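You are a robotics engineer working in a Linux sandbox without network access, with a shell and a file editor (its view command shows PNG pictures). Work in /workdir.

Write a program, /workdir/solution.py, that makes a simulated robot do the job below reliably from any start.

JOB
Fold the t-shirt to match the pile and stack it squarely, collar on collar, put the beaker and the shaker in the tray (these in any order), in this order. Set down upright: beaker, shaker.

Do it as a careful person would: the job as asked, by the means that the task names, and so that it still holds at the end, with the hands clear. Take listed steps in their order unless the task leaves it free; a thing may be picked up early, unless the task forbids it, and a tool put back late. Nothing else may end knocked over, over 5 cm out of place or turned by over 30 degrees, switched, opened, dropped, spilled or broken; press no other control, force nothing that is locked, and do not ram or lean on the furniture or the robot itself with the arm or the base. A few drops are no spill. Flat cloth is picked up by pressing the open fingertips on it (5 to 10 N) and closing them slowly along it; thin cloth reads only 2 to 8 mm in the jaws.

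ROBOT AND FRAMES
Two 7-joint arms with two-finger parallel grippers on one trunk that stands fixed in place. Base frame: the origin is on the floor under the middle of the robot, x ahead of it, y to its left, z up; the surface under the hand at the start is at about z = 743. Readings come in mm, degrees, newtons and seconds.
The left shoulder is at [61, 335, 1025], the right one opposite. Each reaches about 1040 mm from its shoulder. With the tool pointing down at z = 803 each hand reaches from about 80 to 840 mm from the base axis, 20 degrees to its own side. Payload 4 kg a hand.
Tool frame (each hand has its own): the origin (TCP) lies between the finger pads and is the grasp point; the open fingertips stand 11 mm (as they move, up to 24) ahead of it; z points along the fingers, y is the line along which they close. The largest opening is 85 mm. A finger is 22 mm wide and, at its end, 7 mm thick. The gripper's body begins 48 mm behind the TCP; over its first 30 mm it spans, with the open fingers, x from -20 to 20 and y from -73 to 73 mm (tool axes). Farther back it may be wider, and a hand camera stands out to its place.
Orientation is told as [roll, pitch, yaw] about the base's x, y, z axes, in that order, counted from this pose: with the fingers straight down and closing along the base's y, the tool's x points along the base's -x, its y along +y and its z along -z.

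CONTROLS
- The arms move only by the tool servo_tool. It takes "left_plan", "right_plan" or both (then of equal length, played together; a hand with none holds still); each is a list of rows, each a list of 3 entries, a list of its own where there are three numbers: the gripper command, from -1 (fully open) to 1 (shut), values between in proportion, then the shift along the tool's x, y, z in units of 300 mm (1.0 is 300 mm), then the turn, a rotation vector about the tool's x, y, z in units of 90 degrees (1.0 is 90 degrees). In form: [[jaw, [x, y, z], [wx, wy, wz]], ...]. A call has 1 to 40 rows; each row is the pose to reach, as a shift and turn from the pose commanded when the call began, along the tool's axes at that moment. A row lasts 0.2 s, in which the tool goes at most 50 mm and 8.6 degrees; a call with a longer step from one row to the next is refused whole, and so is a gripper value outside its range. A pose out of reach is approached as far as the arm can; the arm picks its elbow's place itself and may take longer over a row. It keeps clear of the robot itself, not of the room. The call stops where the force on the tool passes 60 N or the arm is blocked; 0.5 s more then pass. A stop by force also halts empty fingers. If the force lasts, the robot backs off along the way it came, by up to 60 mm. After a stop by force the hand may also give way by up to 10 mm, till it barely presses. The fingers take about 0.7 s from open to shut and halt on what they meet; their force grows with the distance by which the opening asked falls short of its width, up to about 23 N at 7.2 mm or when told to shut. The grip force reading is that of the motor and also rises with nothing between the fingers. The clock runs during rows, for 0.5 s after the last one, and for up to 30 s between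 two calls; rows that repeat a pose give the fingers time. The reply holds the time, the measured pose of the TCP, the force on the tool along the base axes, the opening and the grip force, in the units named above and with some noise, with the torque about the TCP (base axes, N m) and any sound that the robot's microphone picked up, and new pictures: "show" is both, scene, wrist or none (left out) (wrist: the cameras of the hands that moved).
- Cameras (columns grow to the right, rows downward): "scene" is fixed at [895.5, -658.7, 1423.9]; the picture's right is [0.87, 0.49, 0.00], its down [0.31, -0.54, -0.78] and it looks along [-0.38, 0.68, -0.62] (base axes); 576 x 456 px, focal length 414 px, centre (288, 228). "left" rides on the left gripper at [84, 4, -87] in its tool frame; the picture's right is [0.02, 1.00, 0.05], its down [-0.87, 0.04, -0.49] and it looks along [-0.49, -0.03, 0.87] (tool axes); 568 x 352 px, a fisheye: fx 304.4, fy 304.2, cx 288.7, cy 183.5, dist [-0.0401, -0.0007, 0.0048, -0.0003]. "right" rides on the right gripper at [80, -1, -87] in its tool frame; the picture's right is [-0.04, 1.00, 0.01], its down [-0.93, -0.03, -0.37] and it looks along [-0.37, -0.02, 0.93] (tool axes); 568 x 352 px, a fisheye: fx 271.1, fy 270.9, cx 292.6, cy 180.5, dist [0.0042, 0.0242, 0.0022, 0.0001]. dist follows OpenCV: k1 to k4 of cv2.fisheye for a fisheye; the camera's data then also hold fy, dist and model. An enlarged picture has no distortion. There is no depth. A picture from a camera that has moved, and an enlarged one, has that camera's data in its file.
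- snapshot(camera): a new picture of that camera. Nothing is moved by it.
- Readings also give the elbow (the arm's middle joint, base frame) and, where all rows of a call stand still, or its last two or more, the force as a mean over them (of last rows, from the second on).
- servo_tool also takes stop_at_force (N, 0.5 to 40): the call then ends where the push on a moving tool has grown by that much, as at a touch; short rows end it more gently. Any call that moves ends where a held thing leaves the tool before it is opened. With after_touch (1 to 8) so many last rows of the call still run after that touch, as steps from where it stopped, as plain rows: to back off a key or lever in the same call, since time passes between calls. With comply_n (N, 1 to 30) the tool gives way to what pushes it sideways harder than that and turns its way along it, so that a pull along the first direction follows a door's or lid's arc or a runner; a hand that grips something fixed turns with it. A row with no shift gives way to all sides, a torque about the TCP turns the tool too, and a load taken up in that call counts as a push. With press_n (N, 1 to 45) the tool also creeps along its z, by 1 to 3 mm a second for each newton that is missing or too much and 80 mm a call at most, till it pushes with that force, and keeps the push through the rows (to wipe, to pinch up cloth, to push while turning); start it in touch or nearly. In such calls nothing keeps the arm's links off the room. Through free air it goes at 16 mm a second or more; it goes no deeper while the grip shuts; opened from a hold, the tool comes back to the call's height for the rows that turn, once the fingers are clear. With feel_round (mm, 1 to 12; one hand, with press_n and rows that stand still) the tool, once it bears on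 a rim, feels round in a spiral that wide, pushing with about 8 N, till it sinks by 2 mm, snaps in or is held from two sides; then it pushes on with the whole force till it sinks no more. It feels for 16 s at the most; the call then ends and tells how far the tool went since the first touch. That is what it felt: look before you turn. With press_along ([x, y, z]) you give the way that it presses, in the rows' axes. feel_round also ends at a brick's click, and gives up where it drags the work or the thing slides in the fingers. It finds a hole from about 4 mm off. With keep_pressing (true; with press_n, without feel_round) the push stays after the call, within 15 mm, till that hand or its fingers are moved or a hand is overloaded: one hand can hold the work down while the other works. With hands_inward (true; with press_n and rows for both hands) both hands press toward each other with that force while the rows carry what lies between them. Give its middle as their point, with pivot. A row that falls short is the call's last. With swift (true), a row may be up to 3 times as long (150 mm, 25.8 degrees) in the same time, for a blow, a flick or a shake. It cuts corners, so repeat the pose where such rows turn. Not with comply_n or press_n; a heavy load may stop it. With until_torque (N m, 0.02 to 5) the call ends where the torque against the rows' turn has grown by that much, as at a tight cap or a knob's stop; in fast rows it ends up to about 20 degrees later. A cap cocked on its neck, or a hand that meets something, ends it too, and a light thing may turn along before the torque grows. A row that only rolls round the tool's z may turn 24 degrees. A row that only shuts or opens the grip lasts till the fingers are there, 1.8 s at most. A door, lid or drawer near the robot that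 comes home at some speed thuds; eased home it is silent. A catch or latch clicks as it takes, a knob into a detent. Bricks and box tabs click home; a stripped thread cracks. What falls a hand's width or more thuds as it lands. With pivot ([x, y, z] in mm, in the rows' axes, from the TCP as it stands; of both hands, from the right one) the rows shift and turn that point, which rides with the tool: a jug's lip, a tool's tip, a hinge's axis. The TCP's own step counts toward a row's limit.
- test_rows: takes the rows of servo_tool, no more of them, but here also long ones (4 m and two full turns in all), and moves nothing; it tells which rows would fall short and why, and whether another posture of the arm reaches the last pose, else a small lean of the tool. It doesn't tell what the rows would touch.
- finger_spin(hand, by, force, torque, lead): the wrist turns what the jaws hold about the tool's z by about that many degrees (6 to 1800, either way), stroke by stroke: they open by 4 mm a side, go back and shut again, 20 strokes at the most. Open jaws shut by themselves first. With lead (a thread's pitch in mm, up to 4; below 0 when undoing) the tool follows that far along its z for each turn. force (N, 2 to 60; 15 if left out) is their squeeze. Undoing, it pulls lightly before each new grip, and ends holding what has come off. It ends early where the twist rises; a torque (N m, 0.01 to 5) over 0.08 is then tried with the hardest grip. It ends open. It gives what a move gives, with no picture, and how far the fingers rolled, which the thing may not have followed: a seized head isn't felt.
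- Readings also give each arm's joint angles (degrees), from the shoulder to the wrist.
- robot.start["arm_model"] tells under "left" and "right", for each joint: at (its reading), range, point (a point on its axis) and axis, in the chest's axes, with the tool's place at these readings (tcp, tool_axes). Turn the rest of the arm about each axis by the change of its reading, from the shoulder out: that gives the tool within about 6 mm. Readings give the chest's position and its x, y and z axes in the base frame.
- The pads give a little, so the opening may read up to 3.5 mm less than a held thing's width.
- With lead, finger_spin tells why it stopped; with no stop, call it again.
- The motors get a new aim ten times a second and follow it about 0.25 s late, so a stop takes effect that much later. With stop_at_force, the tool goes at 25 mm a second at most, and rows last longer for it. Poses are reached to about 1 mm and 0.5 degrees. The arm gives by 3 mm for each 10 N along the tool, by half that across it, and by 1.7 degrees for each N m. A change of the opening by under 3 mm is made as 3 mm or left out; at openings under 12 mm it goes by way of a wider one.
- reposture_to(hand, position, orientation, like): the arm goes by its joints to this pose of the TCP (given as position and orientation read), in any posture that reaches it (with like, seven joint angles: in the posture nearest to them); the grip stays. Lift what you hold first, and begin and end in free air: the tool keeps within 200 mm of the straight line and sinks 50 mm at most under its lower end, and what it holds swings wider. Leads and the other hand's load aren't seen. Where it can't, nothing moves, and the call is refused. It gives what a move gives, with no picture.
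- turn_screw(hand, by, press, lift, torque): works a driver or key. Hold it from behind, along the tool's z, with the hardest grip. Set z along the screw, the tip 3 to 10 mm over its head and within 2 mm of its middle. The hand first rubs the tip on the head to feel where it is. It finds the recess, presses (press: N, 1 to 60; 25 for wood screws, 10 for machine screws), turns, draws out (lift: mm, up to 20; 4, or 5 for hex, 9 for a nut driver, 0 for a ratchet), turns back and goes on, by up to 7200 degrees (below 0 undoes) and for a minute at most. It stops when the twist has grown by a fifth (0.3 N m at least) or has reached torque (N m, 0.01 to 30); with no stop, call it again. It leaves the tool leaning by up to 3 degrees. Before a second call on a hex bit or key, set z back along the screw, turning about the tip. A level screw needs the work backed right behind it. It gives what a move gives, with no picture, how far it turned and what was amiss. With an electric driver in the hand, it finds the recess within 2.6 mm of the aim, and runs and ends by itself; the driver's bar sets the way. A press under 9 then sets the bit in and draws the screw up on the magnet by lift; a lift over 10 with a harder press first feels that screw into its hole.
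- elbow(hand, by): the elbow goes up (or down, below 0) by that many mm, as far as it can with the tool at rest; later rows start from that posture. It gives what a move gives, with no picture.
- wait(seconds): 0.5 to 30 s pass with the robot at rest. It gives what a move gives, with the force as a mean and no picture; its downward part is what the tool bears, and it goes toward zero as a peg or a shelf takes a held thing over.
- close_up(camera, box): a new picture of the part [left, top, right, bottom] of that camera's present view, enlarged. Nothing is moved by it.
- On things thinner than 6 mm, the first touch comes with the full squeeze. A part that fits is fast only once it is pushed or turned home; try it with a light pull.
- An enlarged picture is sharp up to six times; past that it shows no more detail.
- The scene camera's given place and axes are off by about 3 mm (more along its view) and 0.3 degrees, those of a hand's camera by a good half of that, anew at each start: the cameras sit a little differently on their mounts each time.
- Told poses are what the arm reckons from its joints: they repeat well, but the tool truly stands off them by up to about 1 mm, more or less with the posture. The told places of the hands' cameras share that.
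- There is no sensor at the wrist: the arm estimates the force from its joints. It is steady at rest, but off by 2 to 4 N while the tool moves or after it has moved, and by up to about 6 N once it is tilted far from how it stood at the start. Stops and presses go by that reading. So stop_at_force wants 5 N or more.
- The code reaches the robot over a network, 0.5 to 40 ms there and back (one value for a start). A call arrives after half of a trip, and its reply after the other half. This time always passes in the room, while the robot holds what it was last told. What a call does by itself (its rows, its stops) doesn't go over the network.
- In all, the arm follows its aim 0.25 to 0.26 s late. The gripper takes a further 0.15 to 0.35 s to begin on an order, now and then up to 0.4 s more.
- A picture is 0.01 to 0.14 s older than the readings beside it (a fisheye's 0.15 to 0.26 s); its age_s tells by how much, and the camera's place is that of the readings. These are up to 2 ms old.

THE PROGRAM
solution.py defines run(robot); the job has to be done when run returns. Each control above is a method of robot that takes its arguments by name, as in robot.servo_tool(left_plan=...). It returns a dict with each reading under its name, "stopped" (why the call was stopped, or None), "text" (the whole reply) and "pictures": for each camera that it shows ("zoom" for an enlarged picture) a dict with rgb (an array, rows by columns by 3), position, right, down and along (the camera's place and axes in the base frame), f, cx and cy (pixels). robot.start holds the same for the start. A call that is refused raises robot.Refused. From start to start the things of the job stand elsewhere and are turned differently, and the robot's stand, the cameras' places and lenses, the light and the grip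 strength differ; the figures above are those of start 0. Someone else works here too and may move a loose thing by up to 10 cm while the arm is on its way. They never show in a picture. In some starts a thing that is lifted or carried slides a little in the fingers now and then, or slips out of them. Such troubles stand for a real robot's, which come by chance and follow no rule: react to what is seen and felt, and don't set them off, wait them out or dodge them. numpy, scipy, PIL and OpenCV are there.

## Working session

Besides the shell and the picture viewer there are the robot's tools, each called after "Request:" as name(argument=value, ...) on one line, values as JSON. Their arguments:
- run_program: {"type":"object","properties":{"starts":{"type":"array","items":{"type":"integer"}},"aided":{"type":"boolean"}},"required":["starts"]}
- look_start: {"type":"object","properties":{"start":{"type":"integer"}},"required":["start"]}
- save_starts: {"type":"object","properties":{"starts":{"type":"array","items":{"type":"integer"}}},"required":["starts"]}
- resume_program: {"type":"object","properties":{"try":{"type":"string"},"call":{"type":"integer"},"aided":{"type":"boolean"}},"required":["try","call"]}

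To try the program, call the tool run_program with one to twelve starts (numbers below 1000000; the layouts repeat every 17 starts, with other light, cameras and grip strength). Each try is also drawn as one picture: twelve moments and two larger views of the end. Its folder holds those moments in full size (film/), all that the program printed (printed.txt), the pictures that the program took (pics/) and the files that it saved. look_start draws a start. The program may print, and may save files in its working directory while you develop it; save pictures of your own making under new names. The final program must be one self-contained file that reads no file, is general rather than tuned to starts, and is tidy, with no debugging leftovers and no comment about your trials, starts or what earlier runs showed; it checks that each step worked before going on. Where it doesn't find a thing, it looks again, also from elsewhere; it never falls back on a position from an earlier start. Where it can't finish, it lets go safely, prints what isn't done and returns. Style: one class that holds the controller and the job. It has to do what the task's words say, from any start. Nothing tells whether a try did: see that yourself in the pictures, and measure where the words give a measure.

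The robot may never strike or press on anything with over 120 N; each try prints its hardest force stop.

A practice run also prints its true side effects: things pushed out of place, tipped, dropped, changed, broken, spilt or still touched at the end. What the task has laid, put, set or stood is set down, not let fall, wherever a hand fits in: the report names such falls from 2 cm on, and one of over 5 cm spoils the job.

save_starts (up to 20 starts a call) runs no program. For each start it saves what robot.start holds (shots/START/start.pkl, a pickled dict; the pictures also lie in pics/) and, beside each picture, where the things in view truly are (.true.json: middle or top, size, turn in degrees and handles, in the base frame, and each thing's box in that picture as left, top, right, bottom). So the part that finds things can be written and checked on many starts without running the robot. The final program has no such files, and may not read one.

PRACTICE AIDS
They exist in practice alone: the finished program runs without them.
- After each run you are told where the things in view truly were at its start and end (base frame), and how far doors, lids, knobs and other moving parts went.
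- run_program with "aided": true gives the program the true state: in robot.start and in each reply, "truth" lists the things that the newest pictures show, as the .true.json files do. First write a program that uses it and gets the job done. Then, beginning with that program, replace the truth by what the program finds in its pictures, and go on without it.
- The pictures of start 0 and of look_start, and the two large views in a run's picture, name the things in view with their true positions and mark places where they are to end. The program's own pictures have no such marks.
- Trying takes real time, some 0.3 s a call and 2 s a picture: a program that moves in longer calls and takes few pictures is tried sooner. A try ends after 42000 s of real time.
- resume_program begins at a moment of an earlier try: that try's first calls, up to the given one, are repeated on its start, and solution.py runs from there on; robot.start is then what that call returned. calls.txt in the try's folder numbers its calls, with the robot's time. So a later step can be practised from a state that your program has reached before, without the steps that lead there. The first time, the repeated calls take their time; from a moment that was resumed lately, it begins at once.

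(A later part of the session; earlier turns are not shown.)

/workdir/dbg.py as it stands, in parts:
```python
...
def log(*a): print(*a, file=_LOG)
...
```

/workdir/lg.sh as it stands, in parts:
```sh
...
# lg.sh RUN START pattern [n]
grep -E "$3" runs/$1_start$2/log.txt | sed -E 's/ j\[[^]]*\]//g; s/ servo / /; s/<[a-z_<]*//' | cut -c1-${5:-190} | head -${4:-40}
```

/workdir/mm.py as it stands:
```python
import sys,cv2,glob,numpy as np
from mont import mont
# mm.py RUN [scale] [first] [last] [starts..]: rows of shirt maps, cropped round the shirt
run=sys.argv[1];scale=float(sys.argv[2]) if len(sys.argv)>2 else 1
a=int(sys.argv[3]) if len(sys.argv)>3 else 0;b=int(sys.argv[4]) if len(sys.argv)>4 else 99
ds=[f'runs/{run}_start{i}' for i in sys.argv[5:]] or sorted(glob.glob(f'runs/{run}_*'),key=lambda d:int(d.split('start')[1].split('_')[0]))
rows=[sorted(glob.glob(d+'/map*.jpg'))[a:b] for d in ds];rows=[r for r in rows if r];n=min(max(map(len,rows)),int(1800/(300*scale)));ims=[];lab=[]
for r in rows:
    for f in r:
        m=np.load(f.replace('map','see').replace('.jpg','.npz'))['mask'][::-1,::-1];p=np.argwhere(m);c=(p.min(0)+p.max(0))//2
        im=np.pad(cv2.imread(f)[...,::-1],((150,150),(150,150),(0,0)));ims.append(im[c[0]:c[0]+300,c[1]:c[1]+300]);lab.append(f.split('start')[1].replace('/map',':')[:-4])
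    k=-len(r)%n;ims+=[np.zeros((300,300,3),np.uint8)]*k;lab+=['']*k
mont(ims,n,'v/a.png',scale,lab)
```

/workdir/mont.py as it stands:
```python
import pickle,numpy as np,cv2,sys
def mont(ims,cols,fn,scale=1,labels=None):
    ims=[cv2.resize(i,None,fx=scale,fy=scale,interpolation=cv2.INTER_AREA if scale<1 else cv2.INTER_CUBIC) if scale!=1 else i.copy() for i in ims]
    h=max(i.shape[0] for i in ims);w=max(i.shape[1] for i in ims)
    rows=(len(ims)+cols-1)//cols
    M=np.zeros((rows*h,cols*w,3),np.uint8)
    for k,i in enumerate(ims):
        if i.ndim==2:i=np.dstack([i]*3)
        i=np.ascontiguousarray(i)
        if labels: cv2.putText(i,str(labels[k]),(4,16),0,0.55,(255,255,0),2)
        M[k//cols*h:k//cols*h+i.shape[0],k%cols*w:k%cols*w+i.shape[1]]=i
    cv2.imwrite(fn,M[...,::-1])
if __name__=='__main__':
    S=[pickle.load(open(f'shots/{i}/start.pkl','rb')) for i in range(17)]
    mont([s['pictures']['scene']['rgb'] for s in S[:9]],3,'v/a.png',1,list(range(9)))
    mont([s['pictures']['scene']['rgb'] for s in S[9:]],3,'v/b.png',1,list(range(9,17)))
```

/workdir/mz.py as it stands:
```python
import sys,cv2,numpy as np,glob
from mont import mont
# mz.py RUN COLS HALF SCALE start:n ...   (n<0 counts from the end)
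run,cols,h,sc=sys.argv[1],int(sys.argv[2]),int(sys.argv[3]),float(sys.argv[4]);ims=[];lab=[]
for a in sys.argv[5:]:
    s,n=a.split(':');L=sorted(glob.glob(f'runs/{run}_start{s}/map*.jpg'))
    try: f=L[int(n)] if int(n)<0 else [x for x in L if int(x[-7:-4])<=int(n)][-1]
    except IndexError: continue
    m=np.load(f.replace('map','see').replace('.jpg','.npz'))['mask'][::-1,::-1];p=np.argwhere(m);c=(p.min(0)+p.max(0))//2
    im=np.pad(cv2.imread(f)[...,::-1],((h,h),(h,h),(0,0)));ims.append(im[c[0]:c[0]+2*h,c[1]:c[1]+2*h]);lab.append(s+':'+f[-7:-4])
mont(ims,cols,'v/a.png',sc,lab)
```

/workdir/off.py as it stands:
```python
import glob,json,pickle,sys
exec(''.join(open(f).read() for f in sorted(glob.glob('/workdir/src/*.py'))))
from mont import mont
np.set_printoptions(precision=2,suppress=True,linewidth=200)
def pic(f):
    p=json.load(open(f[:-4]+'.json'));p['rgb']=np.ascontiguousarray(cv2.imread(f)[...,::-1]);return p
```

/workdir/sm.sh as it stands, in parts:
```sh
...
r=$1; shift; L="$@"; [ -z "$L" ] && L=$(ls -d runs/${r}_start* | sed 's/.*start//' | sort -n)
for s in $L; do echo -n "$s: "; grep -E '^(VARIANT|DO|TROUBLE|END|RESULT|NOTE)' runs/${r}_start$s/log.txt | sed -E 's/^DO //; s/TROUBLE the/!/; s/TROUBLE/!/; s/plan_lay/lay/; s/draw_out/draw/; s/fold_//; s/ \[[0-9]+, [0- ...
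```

View /workdir/v/a.png

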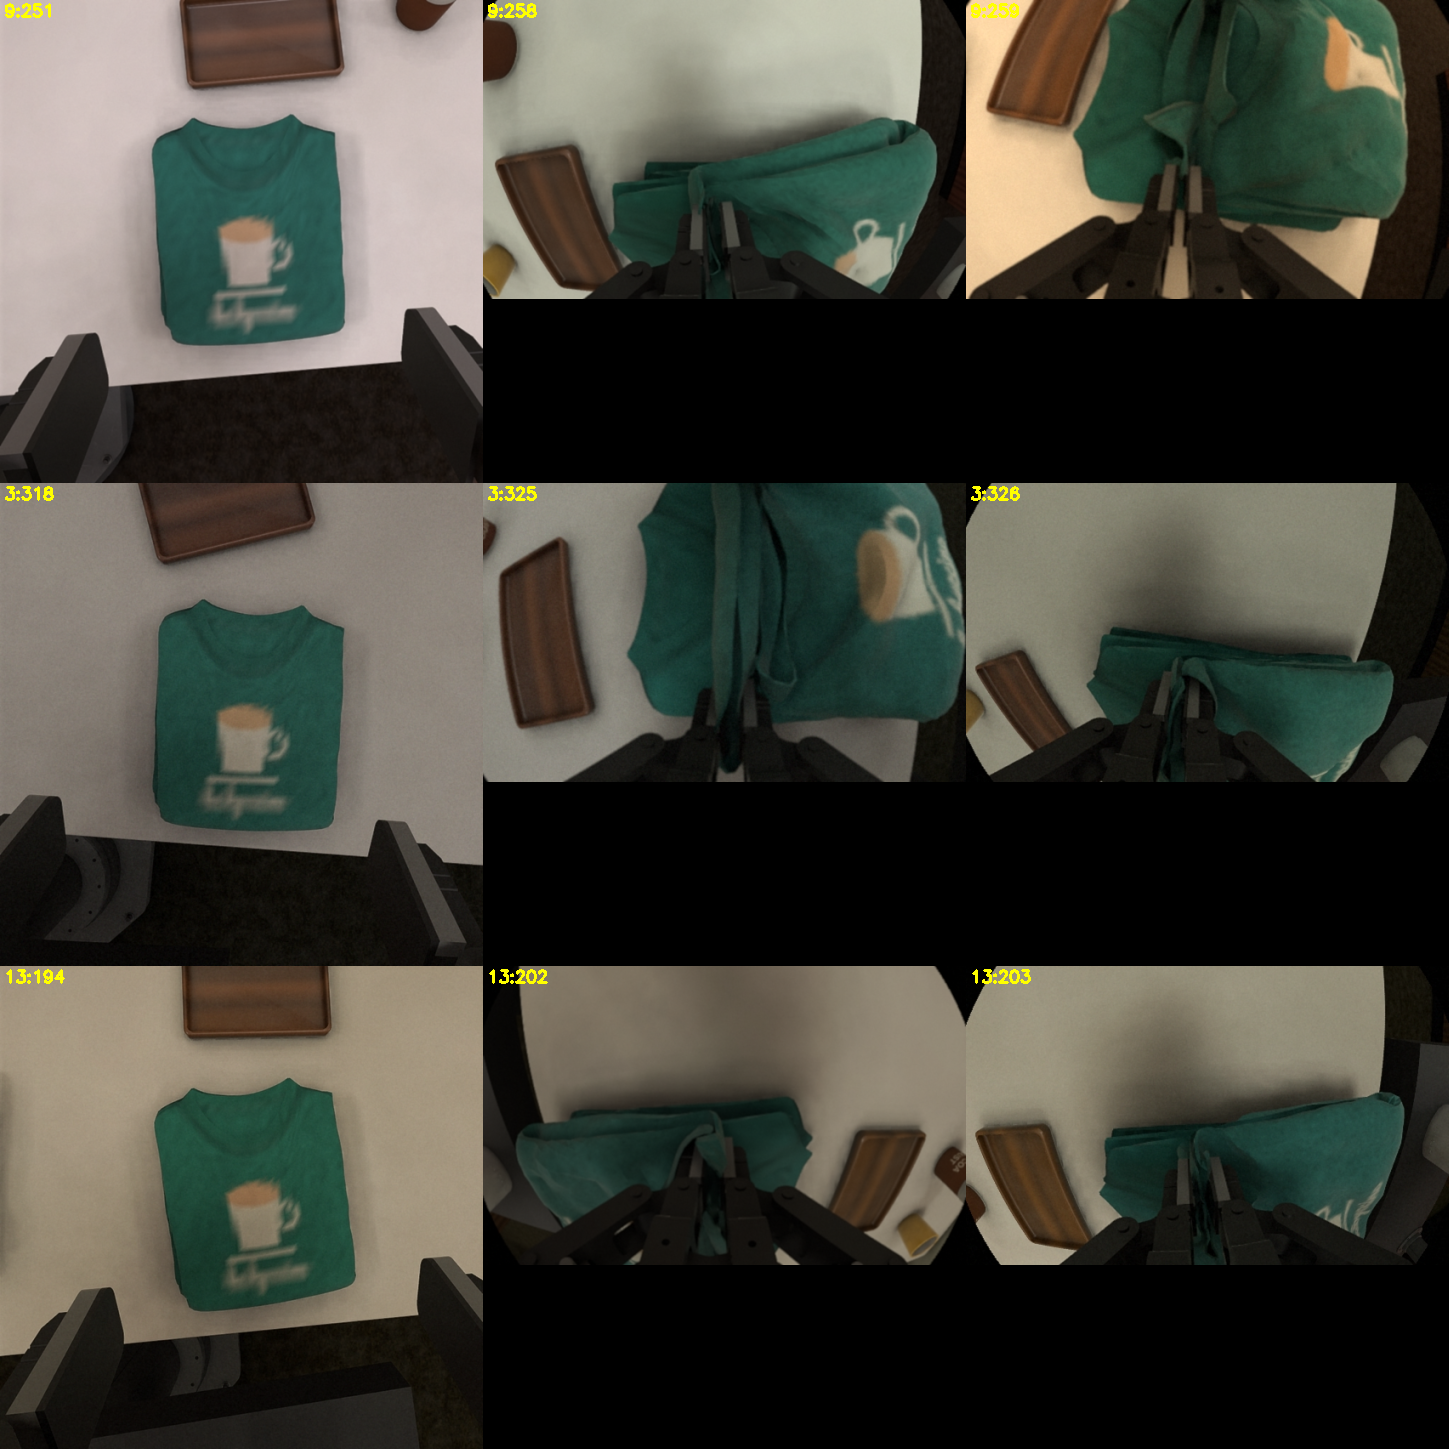

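```bash
cd /workdir && python cr.py 017; for s in 3 5 9 13 15 16; do echo S$s; awk '/^DO fold_across/,/^SEE/' runs/017_start$s/log.txt | sed -E 's/ j\[[^]]*\]//g; s/ F\[[^]]*\]//g; s/<[a-z_<]*//' | grep -vE 'repos|snaps|wait|close|travel' | cut -c1-130 | head -12; done; python mz.py 017 3 80 3 3:313 5:200 9:246 13:189 15:256 16:194
```

```text
0 R sl[238,-220] hem[151,-161] shift[0,2] -0.5 first[156,221,152,157,159] moved[0,0,0,0,0] width[324,458,310,314,312]
0 R sl[238,-221] hem[153,-159] shift[0,2] -0.3 first[155,222,152,157,159] moved[0,0,0,0,0] width[322,458,310,314,312]
1 R sl[234,-246] hem[156,-160] shift[0,-9] 1.4 first[166,235,160,162,160] moved[0,0,0,0,0] width[333,475,325,321,316]
1 R sl[237,-243] hem[157,-159] shift[0,-4] 0.8 first[167,237,160,162,160] moved[0,0,0,0,0] width[333,477,326,322,316]
2 R sl[211,-222] hem[154,-157] shift[0,-16] 1.4 first[96,95,95,95,98] moved[-7,-12,-3,3,8] width[191,200,192,187,189]
3 L sl[213,-227] hem[154,-156] shift[0,0] -0.1 first[163,213,155,159,154] moved[0,0,2,0,0] width[338,440,316,314,310]
3 R sl[210,-226] hem[158,-158] shift[3,-14] 1.7 first[96,95,98,103,104] moved[4,4,4,6,6] width[199,193,197,195,194] strip[-5,436] packet[-5,221] hem,neck[429,430,13][14,10,9]
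5 L sl[207,-203] hem[155,-149] shift[1,-3] 1.0 first[103,100,102,101,101] moved[-2,-2,-4,-2,-2] width[191,181,191,203,198] strip[1,442] packet[-18,234] hem,neck[404,423,14][57,45,1]
9 L sl[241,-241] hem[157,-156] shift[4,9] 0.1 first[94,98,100,103,101] moved[-4,-5,-11,-17,-19] width[176,187,189,190,186]
11 R sl[247,-239] hem[139,-159] shift[4,-12] -0.2 first[87,93,96,92,82] moved[-2,-2,-2,-4,-4] width[186,190,188,182,178]
12 L sl[227,-225] hem[151,-159] shift[2,6] -1.0 first[172,222,154,152,151] moved[0,0,0,0,0] width[325,449,302,303,309]
12 L sl[216,-228] hem[152,-157] shift[0,0] -0.0 first[174,216,153,152,152] moved[0,0,0,0,0] width[328,444,303,303,310]
13 L sl[233,-203] hem[153,-159] shift[1,10] -2.0 first[91,94,98,104,111] moved[-4,-4,-4,-6,-6] width[193,197,201,201,203] strip[2,441] packet[10,244] hem,neck[437,423,12][32,43,23]
15 L sl[245,-195] hem[158,-161] shift[1,5] -0.7 first[101,99,104,107,109] moved[1,2,-6,-11,-16] width[199,199,197,194,189] strip[-1,445] packet[-32,227] hem,neck[436,424,15][30,50,-10]
16 L sl[213,-220] hem[158,-157] shift[0,-3] 0.6 first[164,213,160,156,157] moved[-52,-107,-57,-50,-54] width[271,323,255,258,255]
S3
DO fold_across 298
#302 servo pinch w1820 t596.9 L[778,58] h11.3 [-79,22,0] g33.9 R[783,-84] h12.4 [80,30,0] g33.6
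      shirt [[787,30,760],[791,-63,754],[498,-79,769],[493,-9,755]] neck[372,-13,745] open0.56 top47
#303 servo pinch w1853 t600.0 L[779,58] h7.1 [-80,23,0] g5.6 R[784,-82] h9.7 [81,30,0] g3.8
      shirt [[792,34,765],[787,-72,761],[512,-78,769],[504,-9,755]] neck[383,-15,745] open0.54 top47
#304 servo follow w1899 t603.2 L[409,59] h16.6 [-99,0,0] g4.5 R[406,-88] h23.0 [100,30,0] g3.5
      shirt [[403,38,774],[405,-77,775],[480,-76,759],[482,-8,755]] neck[369,-16,745] open0.28 top41
      shirt [[403,38,774],[405,-77,775],[480,-75,759],[482,-8,755]] neck[369,-16,745] open0.28 top41
      shirt [[402,38,775],[405,-77,775],[480,-75,759],[482,-8,755]] neck[369,-16,745] open0.28 top41
#307 servo set_gap w1920 t604.6 L[408,60] h15.1 [-99,0,0] g44.4 R[406,-89] h22.2 [100,30,0] g45.1
      shirt [[401,36,780],[412,-71,783],[484,-75,761],[486,-10,755]] neck[369,-15,745] open0.28 top47
#308 servo let_go w1932 t606.0 L[358,59] h74.1 [-99,0,0] g44.4 R[355,-88] h81.4 [100,30,0] g45.1
S5
DO fold_across 180
#184 servo pinch w1533 t393.3 L[889,70] h14.5 [-60,45,0] g34.5 R[886,-74] h15.2 [60,45,0] g34.0
      shirt [[867,57,757],[893,-61,758],[625,-50,776],[621,53,768]] neck[482,-9,746] open0.54 top42
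#185 servo pinch w1623 t400.6 L[891,67] h11.0 [-60,45,0] g2.3 R[887,-72] h11.4 [61,46,-1] g3.2
      shirt [[880,62,751],[902,-71,755],[634,-47,776],[632,55,768]] neck[490,-5,746] open0.54 top42
#186 servo follow w1667 t404.4 L[513,66] h21.6 [-119,30,0] g2.1 R[522,-83] h15.6 [120,0,0] g2.8
      shirt [[538,86,752],[518,-73,759],[590,-49,772],[606,52,759]] neck[473,-2,746] open0.3 top42
#189 servo set_gap w1688 t405.9 L[512,66] h20.9 [-119,30,0] g44.9 R[522,-83] h15.5 [120,0,0] g44.9
      shirt [[540,84,754],[536,-62,760],[602,-40,772],[612,54,759]] neck[478,-5,746] open0.3 top40
#190 servo let_go w1700 t407.2 L[463,65] h80.2 [-119,30,0] g44.9 R[472,-83] h74.6 [120,0,0] g44.9
      shirt [[521,82,754],[516,-78,763],[595,-40,771],[593,60,758]] neck[469,-12,746] open0.31 top42
SEE 195 area 46792 rect [243,227]
S9
DO fold_across 232
#236 servo pinch w3192 t506.0 L[749,167] h7.4 [102,0,0] g34.4 R[792,24] h13.4 [72,30,0] g34.4
      shirt [[784,119,748],[789,68,747],[482,80,761],[476,3,749]] neck[383,3,733] open0.53 top32
#237 servo pinch w3290 t513.3 L[751,164] h5.6 [102,0,-1] g5.2 R[793,30] h8.0 [72,30,0] g2.8
      shirt [[787,135,758],[802,68,749],[495,77,761],[490,0,749]] neck[396,0,733] open0.51 top32
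#238 servo follow w3322 t516.3 L[418,99] h17.6 [102,0,1] g4.3 R[439,-56] h15.9 [132,0,0] g2.8
      shirt [[441,62,776],[407,-41,748],[459,72,744],[462,-6,745]] neck[370,0,733] open0.28 top47
      shirt [[441,62,776],[406,-41,748],[459,72,744],[462,-6,745]] neck[370,0,733] open0.28 top47
#241 servo set_gap w3337 t517.6 L[417,99] h18.0 [102,0,1] g45.2 R[439,-56] h14.6 [132,0,1] g45.6
      shirt [[442,63,778],[410,-33,749],[474,76,745],[472,-1,746]] neck[379,9,733] open0.28 top50
#242 servo let_go w3348 t519.1 L[369,88] h77.0 [102,0,1] g45.2 R[389,-65] h73.6 [132,0,1] g45.6
      shirt [[396,64,771],[394,-32,742],[469,75,746],[461,-4,745]] neck[370,11,733] open0.29 top46
S13
DO fold_across 174
#178 servo pinch w1724 t412.6 L[736,115] h7.1 [90,0,0] g34.6 R[732,-33] h10.0 [90,15,0] g33.6
      shirt [[750,106,755],[732,-3,753],[422,16,768],[427,5,752]] neck[322,50,746] open0.58 top37
#179 servo pinch w1818 t420.1 L[737,112] h3.4 [90,0,0] g8.0 R[733,-31] h6.0 [90,15,0] g3.2
      shirt [[737,102,767],[737,-4,762],[436,16,768],[441,6,752]] neck[336,51,746] open0.55 top36
#180 servo follow w1860 t423.2 L[370,115] h13.4 [90,0,0] g3.5 R[374,-35] h20.1 [90,15,0] g3.2
      shirt [[369,105,778],[373,-7,775],[417,17,767],[428,7,751]] neck[326,51,746] open0.29 top43
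#183 servo set_gap w1888 t425.2 L[369,115] h12.3 [90,0,0] g45.4 R[373,-35] h19.2 [90,15,0] g45.4
      shirt [[378,107,780],[371,-7,776],[427,17,769],[435,5,751]] neck[334,54,746] open0.29 top46
#184 servo let_go w1902 t427.3 L[320,115] h71.4 [90,0,0] g45.4 R[324,-34] h78.2 [90,15,0] g45.4
      shirt [[345,108,753],[351,-4,753],[426,17,768],[435,5,751]] neck[333,53,746] open0.29 top42
SEE 189 area 43060 rect [234,200]
S15
DO fold_across 241
#245 servo pinch w2763 t530.2 L[866,209] h13.0 [-57,30,0] g34.4 R[869,64] h15.4 [53,45,0] g34.0
      shirt [[871,191,754],[863,117,757],[541,133,757],[546,86,750]] neck[453,121,743] open0.57 top40
#246 servo pinch w2869 t537.6 L[866,208] h8.5 [-58,30,0] g3.6 R[873,71] h11.2 [53,46,-1] g3.6
      shirt [[873,196,760],[878,115,756],[556,133,757],[561,86,750]] neck[467,122,743] open0.56 top40
#247 servo follow w2909 t540.7 L[493,193] h16.0 [-117,0,0] g3.2 R[502,44] h16.6 [132,30,1] g2.8
      shirt [[485,177,759],[524,47,747],[534,131,755],[542,85,751]] neck[451,122,743] open0.31 top39
      shirt [[485,177,759],[524,47,747],[534,131,755],[542,84,751]] neck[451,122,743] open0.31 top40
      shirt [[485,177,760],[524,47,747],[534,131,755],[542,84,751]] neck[451,122,743] open0.31 top40
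#250 servo set_gap w2930 t542.6 L[493,193] h16.0 [-117,0,0] g44.8 R[502,43] h15.9 [132,30,1] g44.4
      shirt [[487,176,761],[538,58,748],[544,135,753],[552,88,751]] neck[458,120,743] open0.3 top38
#251 servo let_go w2944 t544.6 L[444,190] h74.1 [-117,0,0] g44.8 R[452,41] h74.1 [132,30,1] g44.8
S16
DO fold_across 180
#184 servo pinch w1471 t379.0 L[701,99] h7.9 [91,0,0] g34.3 R[708,-52] h7.5 [-90,0,0] g33.5
      shirt [[705,66,755],[706,-6,758],[415,25,760],[415,114,775]] neck[291,15,742] open0.56 top39
#185 servo pinch w1555 t386.1 L[700,98] h4.3 [90,0,0] g6.2 R[708,-52] h4.1 [-90,0,0] g7.4
      shirt [[698,67,769],[715,-14,765],[427,24,760],[426,113,776]] neck[302,15,742] open0.55 top39
#186 servo follow w1600 t389.4 L[344,96] h15.6 [90,0,0] g3.5 R[338,-59] h17.1 [-90,0,0] g3.5
      shirt [[340,64,778],[321,-31,771],[399,26,756],[388,115,762]] neck[281,13,742] open0.3 top40
      shirt [[340,64,779],[321,-31,771],[399,26,756],[388,115,762]] neck[281,13,742] open0.3 top40
#189 servo set_gap w1624 t391.0 L[344,96] h15.4 [90,0,0] g45.6 R[338,-59] h16.5 [-89,0,0] g44.9
      shirt [[342,64,786],[312,-22,768],[401,27,757],[391,115,761]] neck[280,11,742] open0.3 top46
#190 servo let_go w1641 t392.5 L[293,95] h74.3 [90,0,0] g45.6 R[288,-59] h75.6 [-89,0,0] g45.2
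      shirt [[279,67,767],[282,-31,748],[365,34,759],[338,119,763]] neck[250,-8,742] open0.31 top46
```

View /workdir/v/a.png

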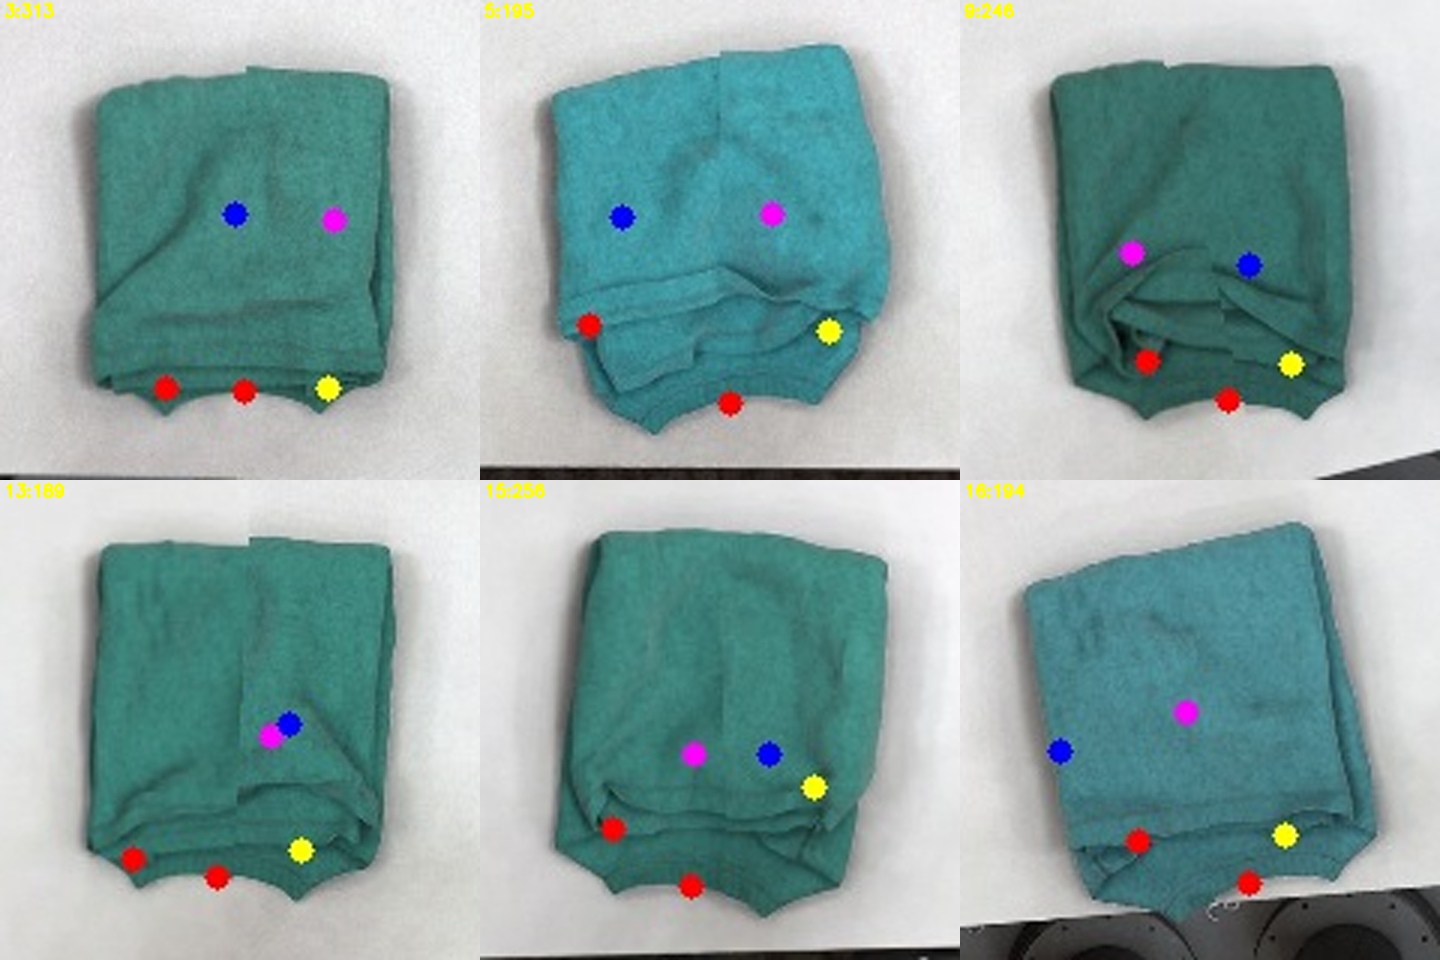

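```bash
cd /workdir && python mz.py 017 4 125 1.45 2:130 2:144 2:158 2:175 11:179 11:193 11:207 11:225 9:192 9:206 9:220 9:232; for s in 2 11; do grep -E '^(SEE|DO fold_over|TROUBLE)' runs/017_start$s/log.txt | tr '\n' ';'; echo; done
```

```text
SEE 74 area 25584 rect [208,154];SEE 83 area 56984 rect [408,230];SEE 99 area 97364 rect [491,289];SEE 115 area 117724 rect [458,359];SEE 130 area 138404 rect [440,440];DO fold_over 130;SEE 144 area 110540 rect [443,322];DO fold_over 144;SEE 158 area 79708 rect [435,200];DO fold_over 158;SEE 170 area 77732 rect [434,201];TROUBLE the folded sides do not match the pile;SEE 188 area 77516 rect [434,201];SEE 197 area 62984 rect [460,234];SEE 213 area 86788 rect [467,236];SEE 227 area 120304 rect [460,380];SEE 242 area 138724 rect [442,439];
SEE 109 area 25316 rect [208,153];SEE 118 area 60076 rect [409,235];SEE 135 area 103368 rect [462,331];SEE 151 area 130220 rect [425,423];SEE 165 area 134460 rect [433,426];SEE 179 area 139932 rect [486,430];DO fold_over 179;SEE 193 area 110616 rect [434,346];DO fold_over 193;SEE 207 area 77100 rect [432,193];DO fold_over 207;SEE 219 area 75912 rect [435,194];TROUBLE the folded sides do not match the pile;SEE 236 area 75888 rect [435,194];SEE 245 area 47344 rect [397,177];SEE 261 area 78488 rect [461,284];SEE 276 area 127648 rect [423,369];
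```

View /workdir/v/a.png

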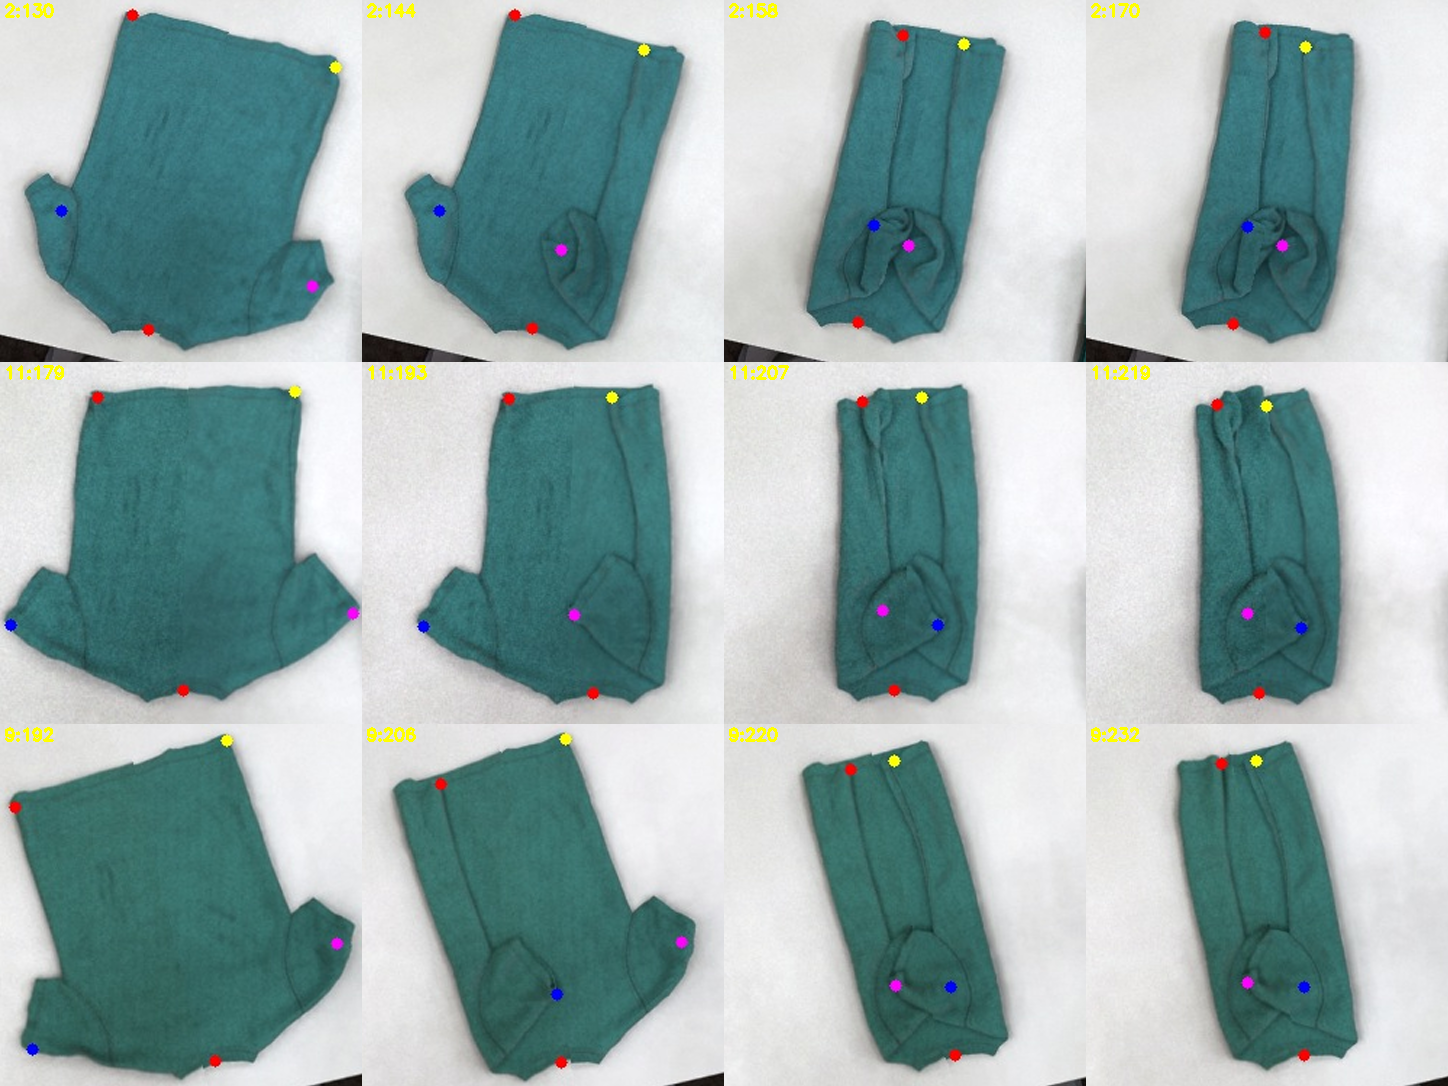

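```bash
cd /workdir && python mm.py 017 0.56 1 11 0 2 8 9 11 12 15
```

```text
(no output)
```

View /workdir/v/a.png

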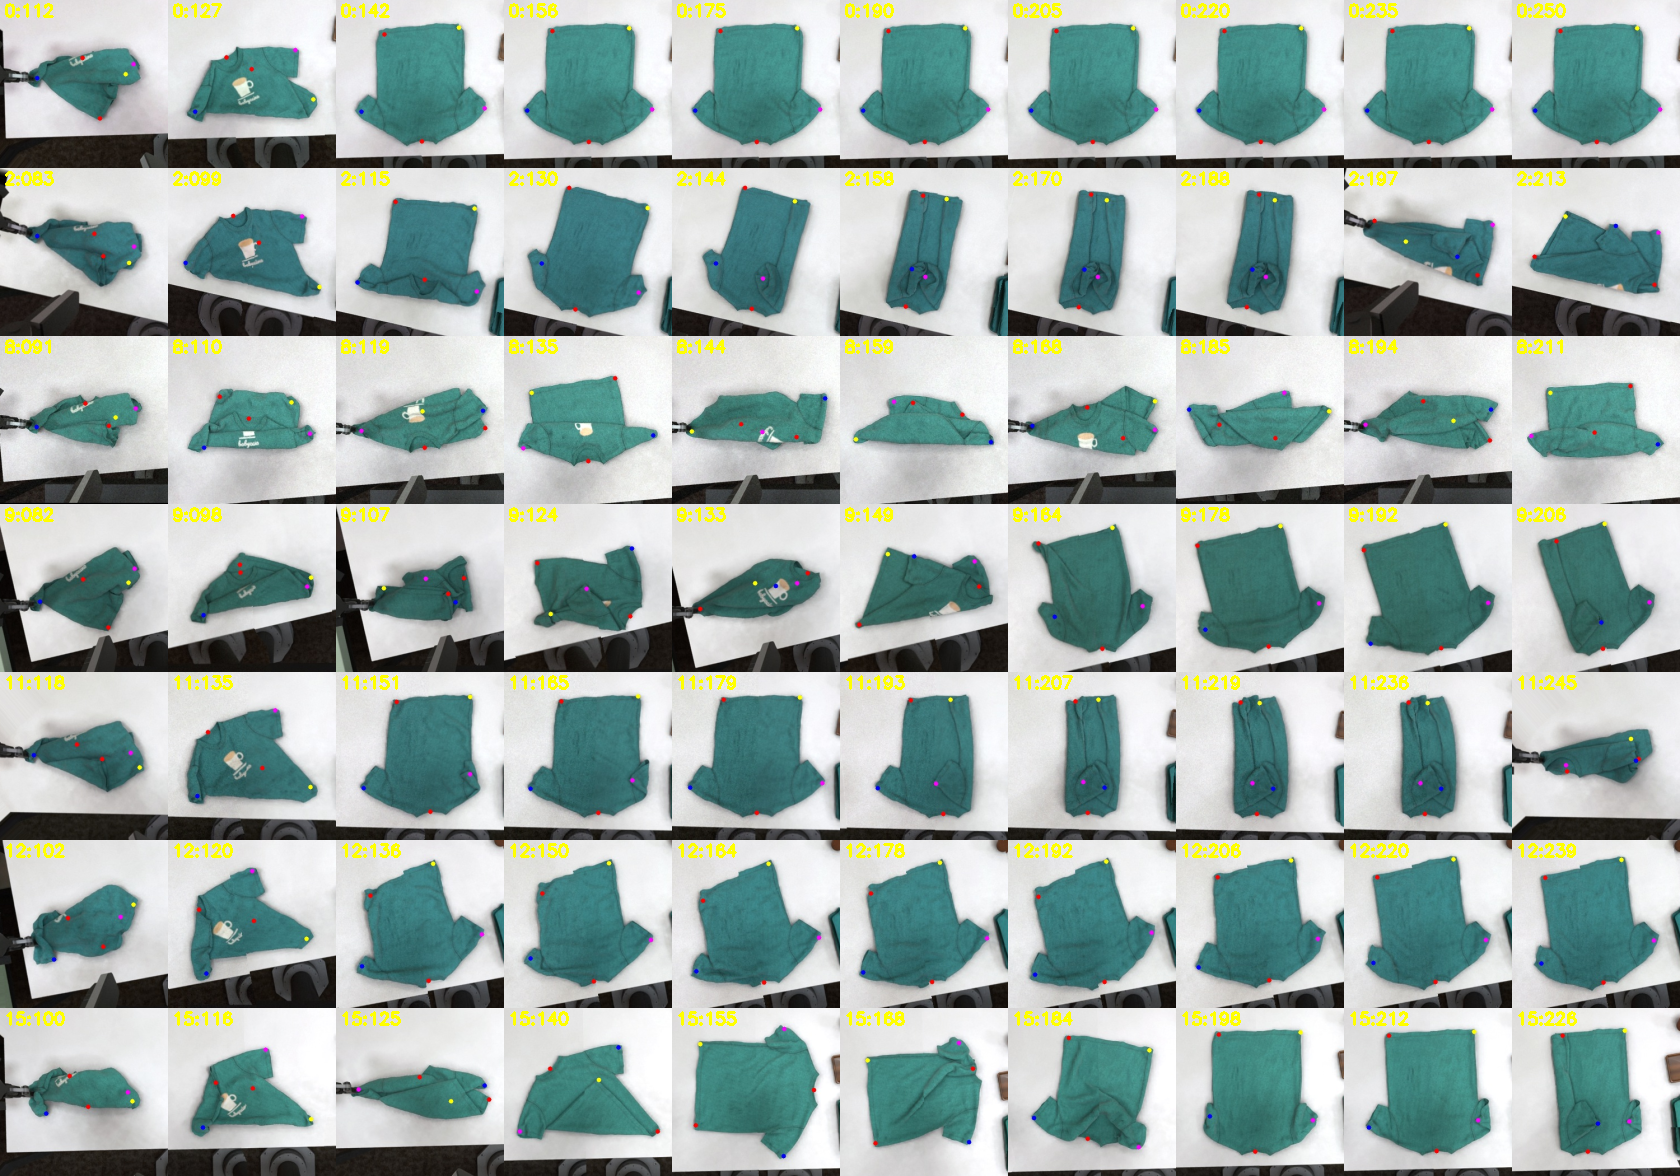

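```bash
cd /workdir
cat off.py t6.py; cat > t11.py <<'E'
from off import *
import re,pickle
M=pickle.load(open('shots/3/start.pkl','rb'))['arm_model']
def fk(h,j):
    m=M[h];P=np.array(m['point'],float);A=np.array(m['axis'],float);tcp=np.array(m['tcp'],float);T=np.array(m['tool_axes'],float)
    pts=np.vstack([P,tcp,tcp+np.array([82,0,-87])@T])
    for i in range(7):
        R=Rotation.from_rotvec(A[i]*(j[i]-m['at'][i]),degrees=True);o=pts[i].copy()
        pts[i:]=R.apply(pts[i:]-o)+o;A[i:]=R.apply(A[i:])
    return pts
def links(h,j):
    p=fk(h,j);u=np.linspace(0,1,21)[:,None]
    return {'up':p[1]+u*(p[3]-p[1]),'fore':p[3]+u*(p[5]-p[3]),'hand':p[5]+u*(p[7]-p[5]),'cam':p[8:9]}
rows=[]
for f in glob.glob('runs/01[457]_start*/log.txt'):
    J={};L=open(f).read().split('\n');seen=set()
    for k,l in enumerate(L):
        got=re.findall(r' ([LR])\[[^j]*j(\[[^]]*\])',l)
        for h,j in got: J[h]=eval(j)
        if got and len(J)==2:
            a,b=links('left',J['L']),links('right',J['R'])
            d=sorted((cdist(a[x],b[y]).min(),x,y,np.unravel_index(cdist(a[x],b[y]).argmin(),(len(a[x]),len(b[y])))) for x in a for y in b)
            blocked=L[k+1].startswith('TROUBLE') and 'get to' in L[k+1]
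            up=[x for x in d if 'up' in x[1:3]][0]
            if (blocked or up[0]<135) and (blocked,round(up[0]/6)) not in seen:
                seen.add((blocked,round(up[0]/6)));rows.append((up[0],f[5:-8],l.split()[0],'BLOCKED' if blocked else '',[(round(x[0]),x[1],x[2],tuple(map(int,x[3]))) for x in d[:3]]))
for r in sorted(rows)[:40]: print(round(r[0]),*r[1:])
p=np.array(M['left']['point']);print(np.linalg.norm(np.diff(np.vstack([p,M['left']['tcp']]),axis=0),axis=1),M['left']['range'])
E
python t11.py
```

```text
import glob,json,pickle,sys
exec(''.join(open(f).read() for f in sorted(glob.glob('/workdir/src/*.py'))))
from mont import mont
np.set_printoptions(precision=2,suppress=True,linewidth=200)
def pic(f):
    p=json.load(open(f[:-4]+'.json'));p['rgb']=np.ascontiguousarray(cv2.imread(f)[...,::-1]);return p
# dry run of the cloth steps in all layouts against a fake robot that is always where it is told
from off import *
import time
class R:
    Refused=Exception
r=R(); r.start=pickle.load(open('shots/3/start.pkl','rb'))
def poly(P): return cv2.fillPoly(np.zeros(MAP_SHAPE,np.uint8),[np.rint(to_cells(P)[:,::-1]).astype(np.int32)],1)>0
def I(v): return str(np.rint(np.asarray(v, float)).astype(int).tolist()).replace(' ', '')
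class J(Job):
    SHOULDER=SHOULDER; SLACK=5; FLING=1; WIPE=9; STAIR=8; DEEP=52
    def play(s,rows,**o):
        for h,p in rows.items():
            q=np.vstack([s.at[h],p]); assert np.linalg.norm(np.diff(q[:,:3],axis=0),axis=1).max()<(150 if o.get('swift') else 50)
            e=s.ease(h,np.array(p)).min()
            if e<-3: print(' ease',h,round(e,1),sys._getframe(2).f_code.co_name,end='')
            s.at[h]=p[-1].copy()
    def reposture(s,h,g): s.at[h]=changed(g,gap=s.at[h][GAP]); return True
    def gap(s,h): return 3
    def report(s,t): print('TROUBLE',t,end='')
    def follow(s,P):
        print(' |',sys._getframe(2).f_code.co_name[-5:],*[h[0]+I(P[h][0,3:5])+I(P[h][-1,3:5]) for h in sorted(P)],end=''); Job.follow(s,P)
    def see_shirt(s,*a,**k):
        m=seq.pop(0); s.places['shirt']=m
        return dict(mask=m,outline=outline(m),printed=m&False)
    def find_pile(s): pass
    def see_folded(s,*a): pass
def layout(n):
    T={}
    for f in glob.glob(f'shots/{n}/pics/*.true.json'):
        for t in json.load(open(f))['things']: T[t['name']]=t
    p=T['folded teal t-shirt']; j=J(r); j.ahead=heading(p['yaw']+90); j.along=left_of(j.ahead); c=np.array(p['centre'][:2])
    j.origin=np.array([(c@j.ahead-135)/j.ahead[0],0]); j.ends=[-700,580]; j.table=j.on_table(GRID)[...,0]>0
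    m=(np.abs(turned(GRID-c,-bearing(j.ahead)))<[114,95]).all(-1); j.places=dict(pile=m,tray=m,shirt=m); j.pile=dict(centre=c,axis=j.ahead,length=230,width=189,mask=m); j.pile_height=39
    return j
if __name__=='__main__':
  for n in map(int,sys.argv[1:]):
    j=layout(n); a=bearing(j.ahead); neck=j.spot(45,max(j.lane()[0]+263,0)); print(n,end='')
    put=lambda P:poly(neck+turned(P,a))
    seq=[poly(j.spot(290,-180)+turned(EDGE,a+90)),put(EDGE),put(np.clip(EDGE,[0,-300],[500,95])),put(np.clip(EDGE,[0,-95],[500,95])),put(np.clip(EDGE,[0,-95],[224,95]))]
    t=time.time()
    try: j.fold_and_stack()
    except Trouble as e: print(e,end='')
    print(f' {time.time()-t:.0f}s')
47 017_start3 #166  [(47, 'hand', 'up', (4, 16)), (78, 'fore', 'up', (20, 16)), (94, 'hand', 'fore', (5, 0))]
47 015_start0 #170 BLOCKED [(47, 'up', 'hand', (16, 3)), (68, 'up', 'fore', (15, 20)), (103, 'fore', 'hand', (0, 4))]
47 015_start0 #168  [(47, 'up', 'hand', (16, 4)), (78, 'up', 'fore', (15, 20)), (99, 'fore', 'hand', (0, 5))]
54 015_start0 #192 BLOCKED [(54, 'up', 'hand', (16, 4)), (80, 'up', 'fore', (16, 20)), (95, 'fore', 'hand', (0, 5))]
56 017_start3 #145  [(56, 'hand', 'up', (2, 15)), (62, 'fore', 'up', (20, 15)), (113, 'hand', 'fore', (3, 0))]
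57 017_start0 #184  [(57, 'up', 'hand', (16, 6)), (99, 'fore', 'cam', (4, 0)), (101, 'fore', 'hand', (0, 7))]
57 015_start0 #166  [(57, 'up', 'hand', (16, 2)), (65, 'up', 'fore', (15, 20)), (104, 'fore', 'hand', (0, 3))]
59 015_start0 #333 BLOCKED [(59, 'up', 'hand', (16, 5)), (95, 'up', 'fore', (15, 20)), (105, 'fore', 'hand', (0, 6))]
59 017_start3 #124  [(59, 'hand', 'up', (2, 16)), (65, 'fore', 'up', (20, 15)), (111, 'hand', 'fore', (3, 0))]
60 015_start0 #176  [(60, 'up', 'hand', (16, 3)), (76, 'up', 'fore', (15, 20)), (109, 'fore', 'hand', (0, 4))]
61 017_start0 #181  [(61, 'up', 'hand', (16, 6)), (101, 'fore', 'hand', (0, 7)), (103, 'fore', 'cam', (5, 0))]
63 017_start3 #129 BLOCKED [(63, 'fore', 'up', (20, 14)), (63, 'hand', 'up', (0, 14)), (134, 'fore', 'fore', (20, 0))]
64 017_start3 #121  [(64, 'fore', 'up', (20, 15)), (64, 'hand', 'up', (0, 15)), (131, 'fore', 'fore', (20, 0))]
64 017_start3 #150 BLOCKED [(64, 'fore', 'up', (20, 15)), (64, 'hand', 'up', (0, 15)), (131, 'fore', 'fore', (20, 0))]
65 015_start1 #153  [(65, 'up', 'fore', (16, 20)), (65, 'up', 'hand', (16, 0)), (110, 'fore', 'fore', (0, 20))]
65 015_start0 #165  [(65, 'up', 'hand', (16, 3)), (76, 'up', 'fore', (15, 20)), (109, 'fore', 'hand', (0, 4))]
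66 017_start1 #328  [(66, 'up', 'hand', (15, 6)), (102, 'fore', 'cam', (3, 0)), (114, 'fore', 'hand', (0, 8))]
69 017_start0 #186 BLOCKED [(69, 'up', 'hand', (14, 2)), (73, 'up', 'fore', (14, 20)), (134, 'fore', 'hand', (0, 3))]
69 017_start0 #168  [(69, 'up', 'hand', (15, 4)), (94, 'up', 'fore', (15, 20)), (121, 'fore', 'hand', (0, 5))]
69 014_start6 #128  [(69, 'up', 'fore', (15, 20)), (69, 'up', 'hand', (15, 0)), (124, 'fore', 'fore', (0, 20))]
70 017_start1 #131  [(70, 'up', 'hand', (14, 3)), (81, 'up', 'fore', (13, 20)), (141, 'fore', 'hand', (0, 5))]
70 017_start0 #201 BLOCKED [(70, 'up', 'hand', (14, 1)), (72, 'up', 'fore', (14, 20)), (139, 'fore', 'hand', (0, 2))]
70 015_start7 #309  [(70, 'up', 'fore', (16, 20)), (70, 'up', 'hand', (16, 0)), (114, 'fore', 'fore', (0, 20))]
70 017_start0 #198  [(70, 'up', 'hand', (14, 1)), (72, 'up', 'fore', (14, 20)), (138, 'fore', 'hand', (0, 2))]
71 014_start1 #138  [(71, 'up', 'hand', (15, 0)), (71, 'up', 'fore', (15, 20)), (130, 'fore', 'hand', (0, 1))]
71 015_start1 #152  [(71, 'up', 'fore', (16, 20)), (71, 'up', 'hand', (16, 0)), (105, 'fore', 'fore', (0, 20))]
74 014_start6 #117  [(74, 'hand', 'up', (0, 17)), (74, 'fore', 'up', (20, 17)), (98, 'hand', 'fore', (0, 0))]
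75 017_start12 #230  [(75, 'up', 'hand', (13, 7)), (124, 'up', 'fore', (12, 20)), (127, 'up', 'cam', (18, 0))]
75 017_start1 #333 BLOCKED [(75, 'up', 'hand', (14, 2)), (79, 'up', 'fore', (14, 20)), (145, 'fore', 'hand', (0, 4))]
75 017_start12 #227  [(75, 'up', 'hand', (13, 7)), (120, 'up', 'cam', (18, 0)), (121, 'fore', 'cam', (3, 0))]
75 017_start12 #231 BLOCKED [(75, 'up', 'hand', (12, 5)), (112, 'up', 'fore', (12, 20)), (142, 'up', 'cam', (17, 0))]
75 015_start3 #182  [(75, 'fore', 'up', (20, 16)), (75, 'hand', 'up', (0, 16)), (108, 'fore', 'fore', (20, 0))]
75 017_start16 #137  [(75, 'fore', 'up', (20, 12)), (75, 'hand', 'up', (0, 12)), (177, 'fore', 'fore', (20, 0))]
76 017_start1 #134  [(76, 'up', 'hand', (14, 2)), (82, 'up', 'fore', (13, 20)), (148, 'fore', 'hand', (0, 4))]
76 017_start0 #167 BLOCKED [(76, 'up', 'hand', (14, 3)), (88, 'up', 'fore', (13, 20)), (143, 'fore', 'hand', (0, 5))]
76 014_start0 #151  [(76, 'up', 'hand', (14, 1)), (76, 'up', 'fore', (14, 20)), (140, 'fore', 'fore', (0, 20))]
78 017_start1 #140 BLOCKED [(78, 'up', 'hand', (14, 2)), (83, 'up', 'fore', (14, 20)), (146, 'fore', 'hand', (0, 4))]
79 015_start5 #197  [(79, 'fore', 'up', (19, 15)), (80, 'hand', 'up', (0, 16)), (122, 'fore', 'fore', (20, 0))]
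80 017_start0 #159  [(80, 'up', 'hand', (14, 3)), (91, 'up', 'fore', (13, 20)), (145, 'fore', 'hand', (0, 5))]
80 015_start6 #179  [(80, 'fore', 'up', (20, 17)), (80, 'hand', 'up', (0, 17)), (106, 'fore', 'fore', (20, 0))]
[128.51 210.51 210.45 208.59 105.95 167.4  142.1 ] [[-175.0, 175.0], [-126.0, 126.0], [-175.0, 175.0], [2.0, 145.0], [-175.0, 175.0], [-117.0, 117.0], [-175.0, 175.0]]
```

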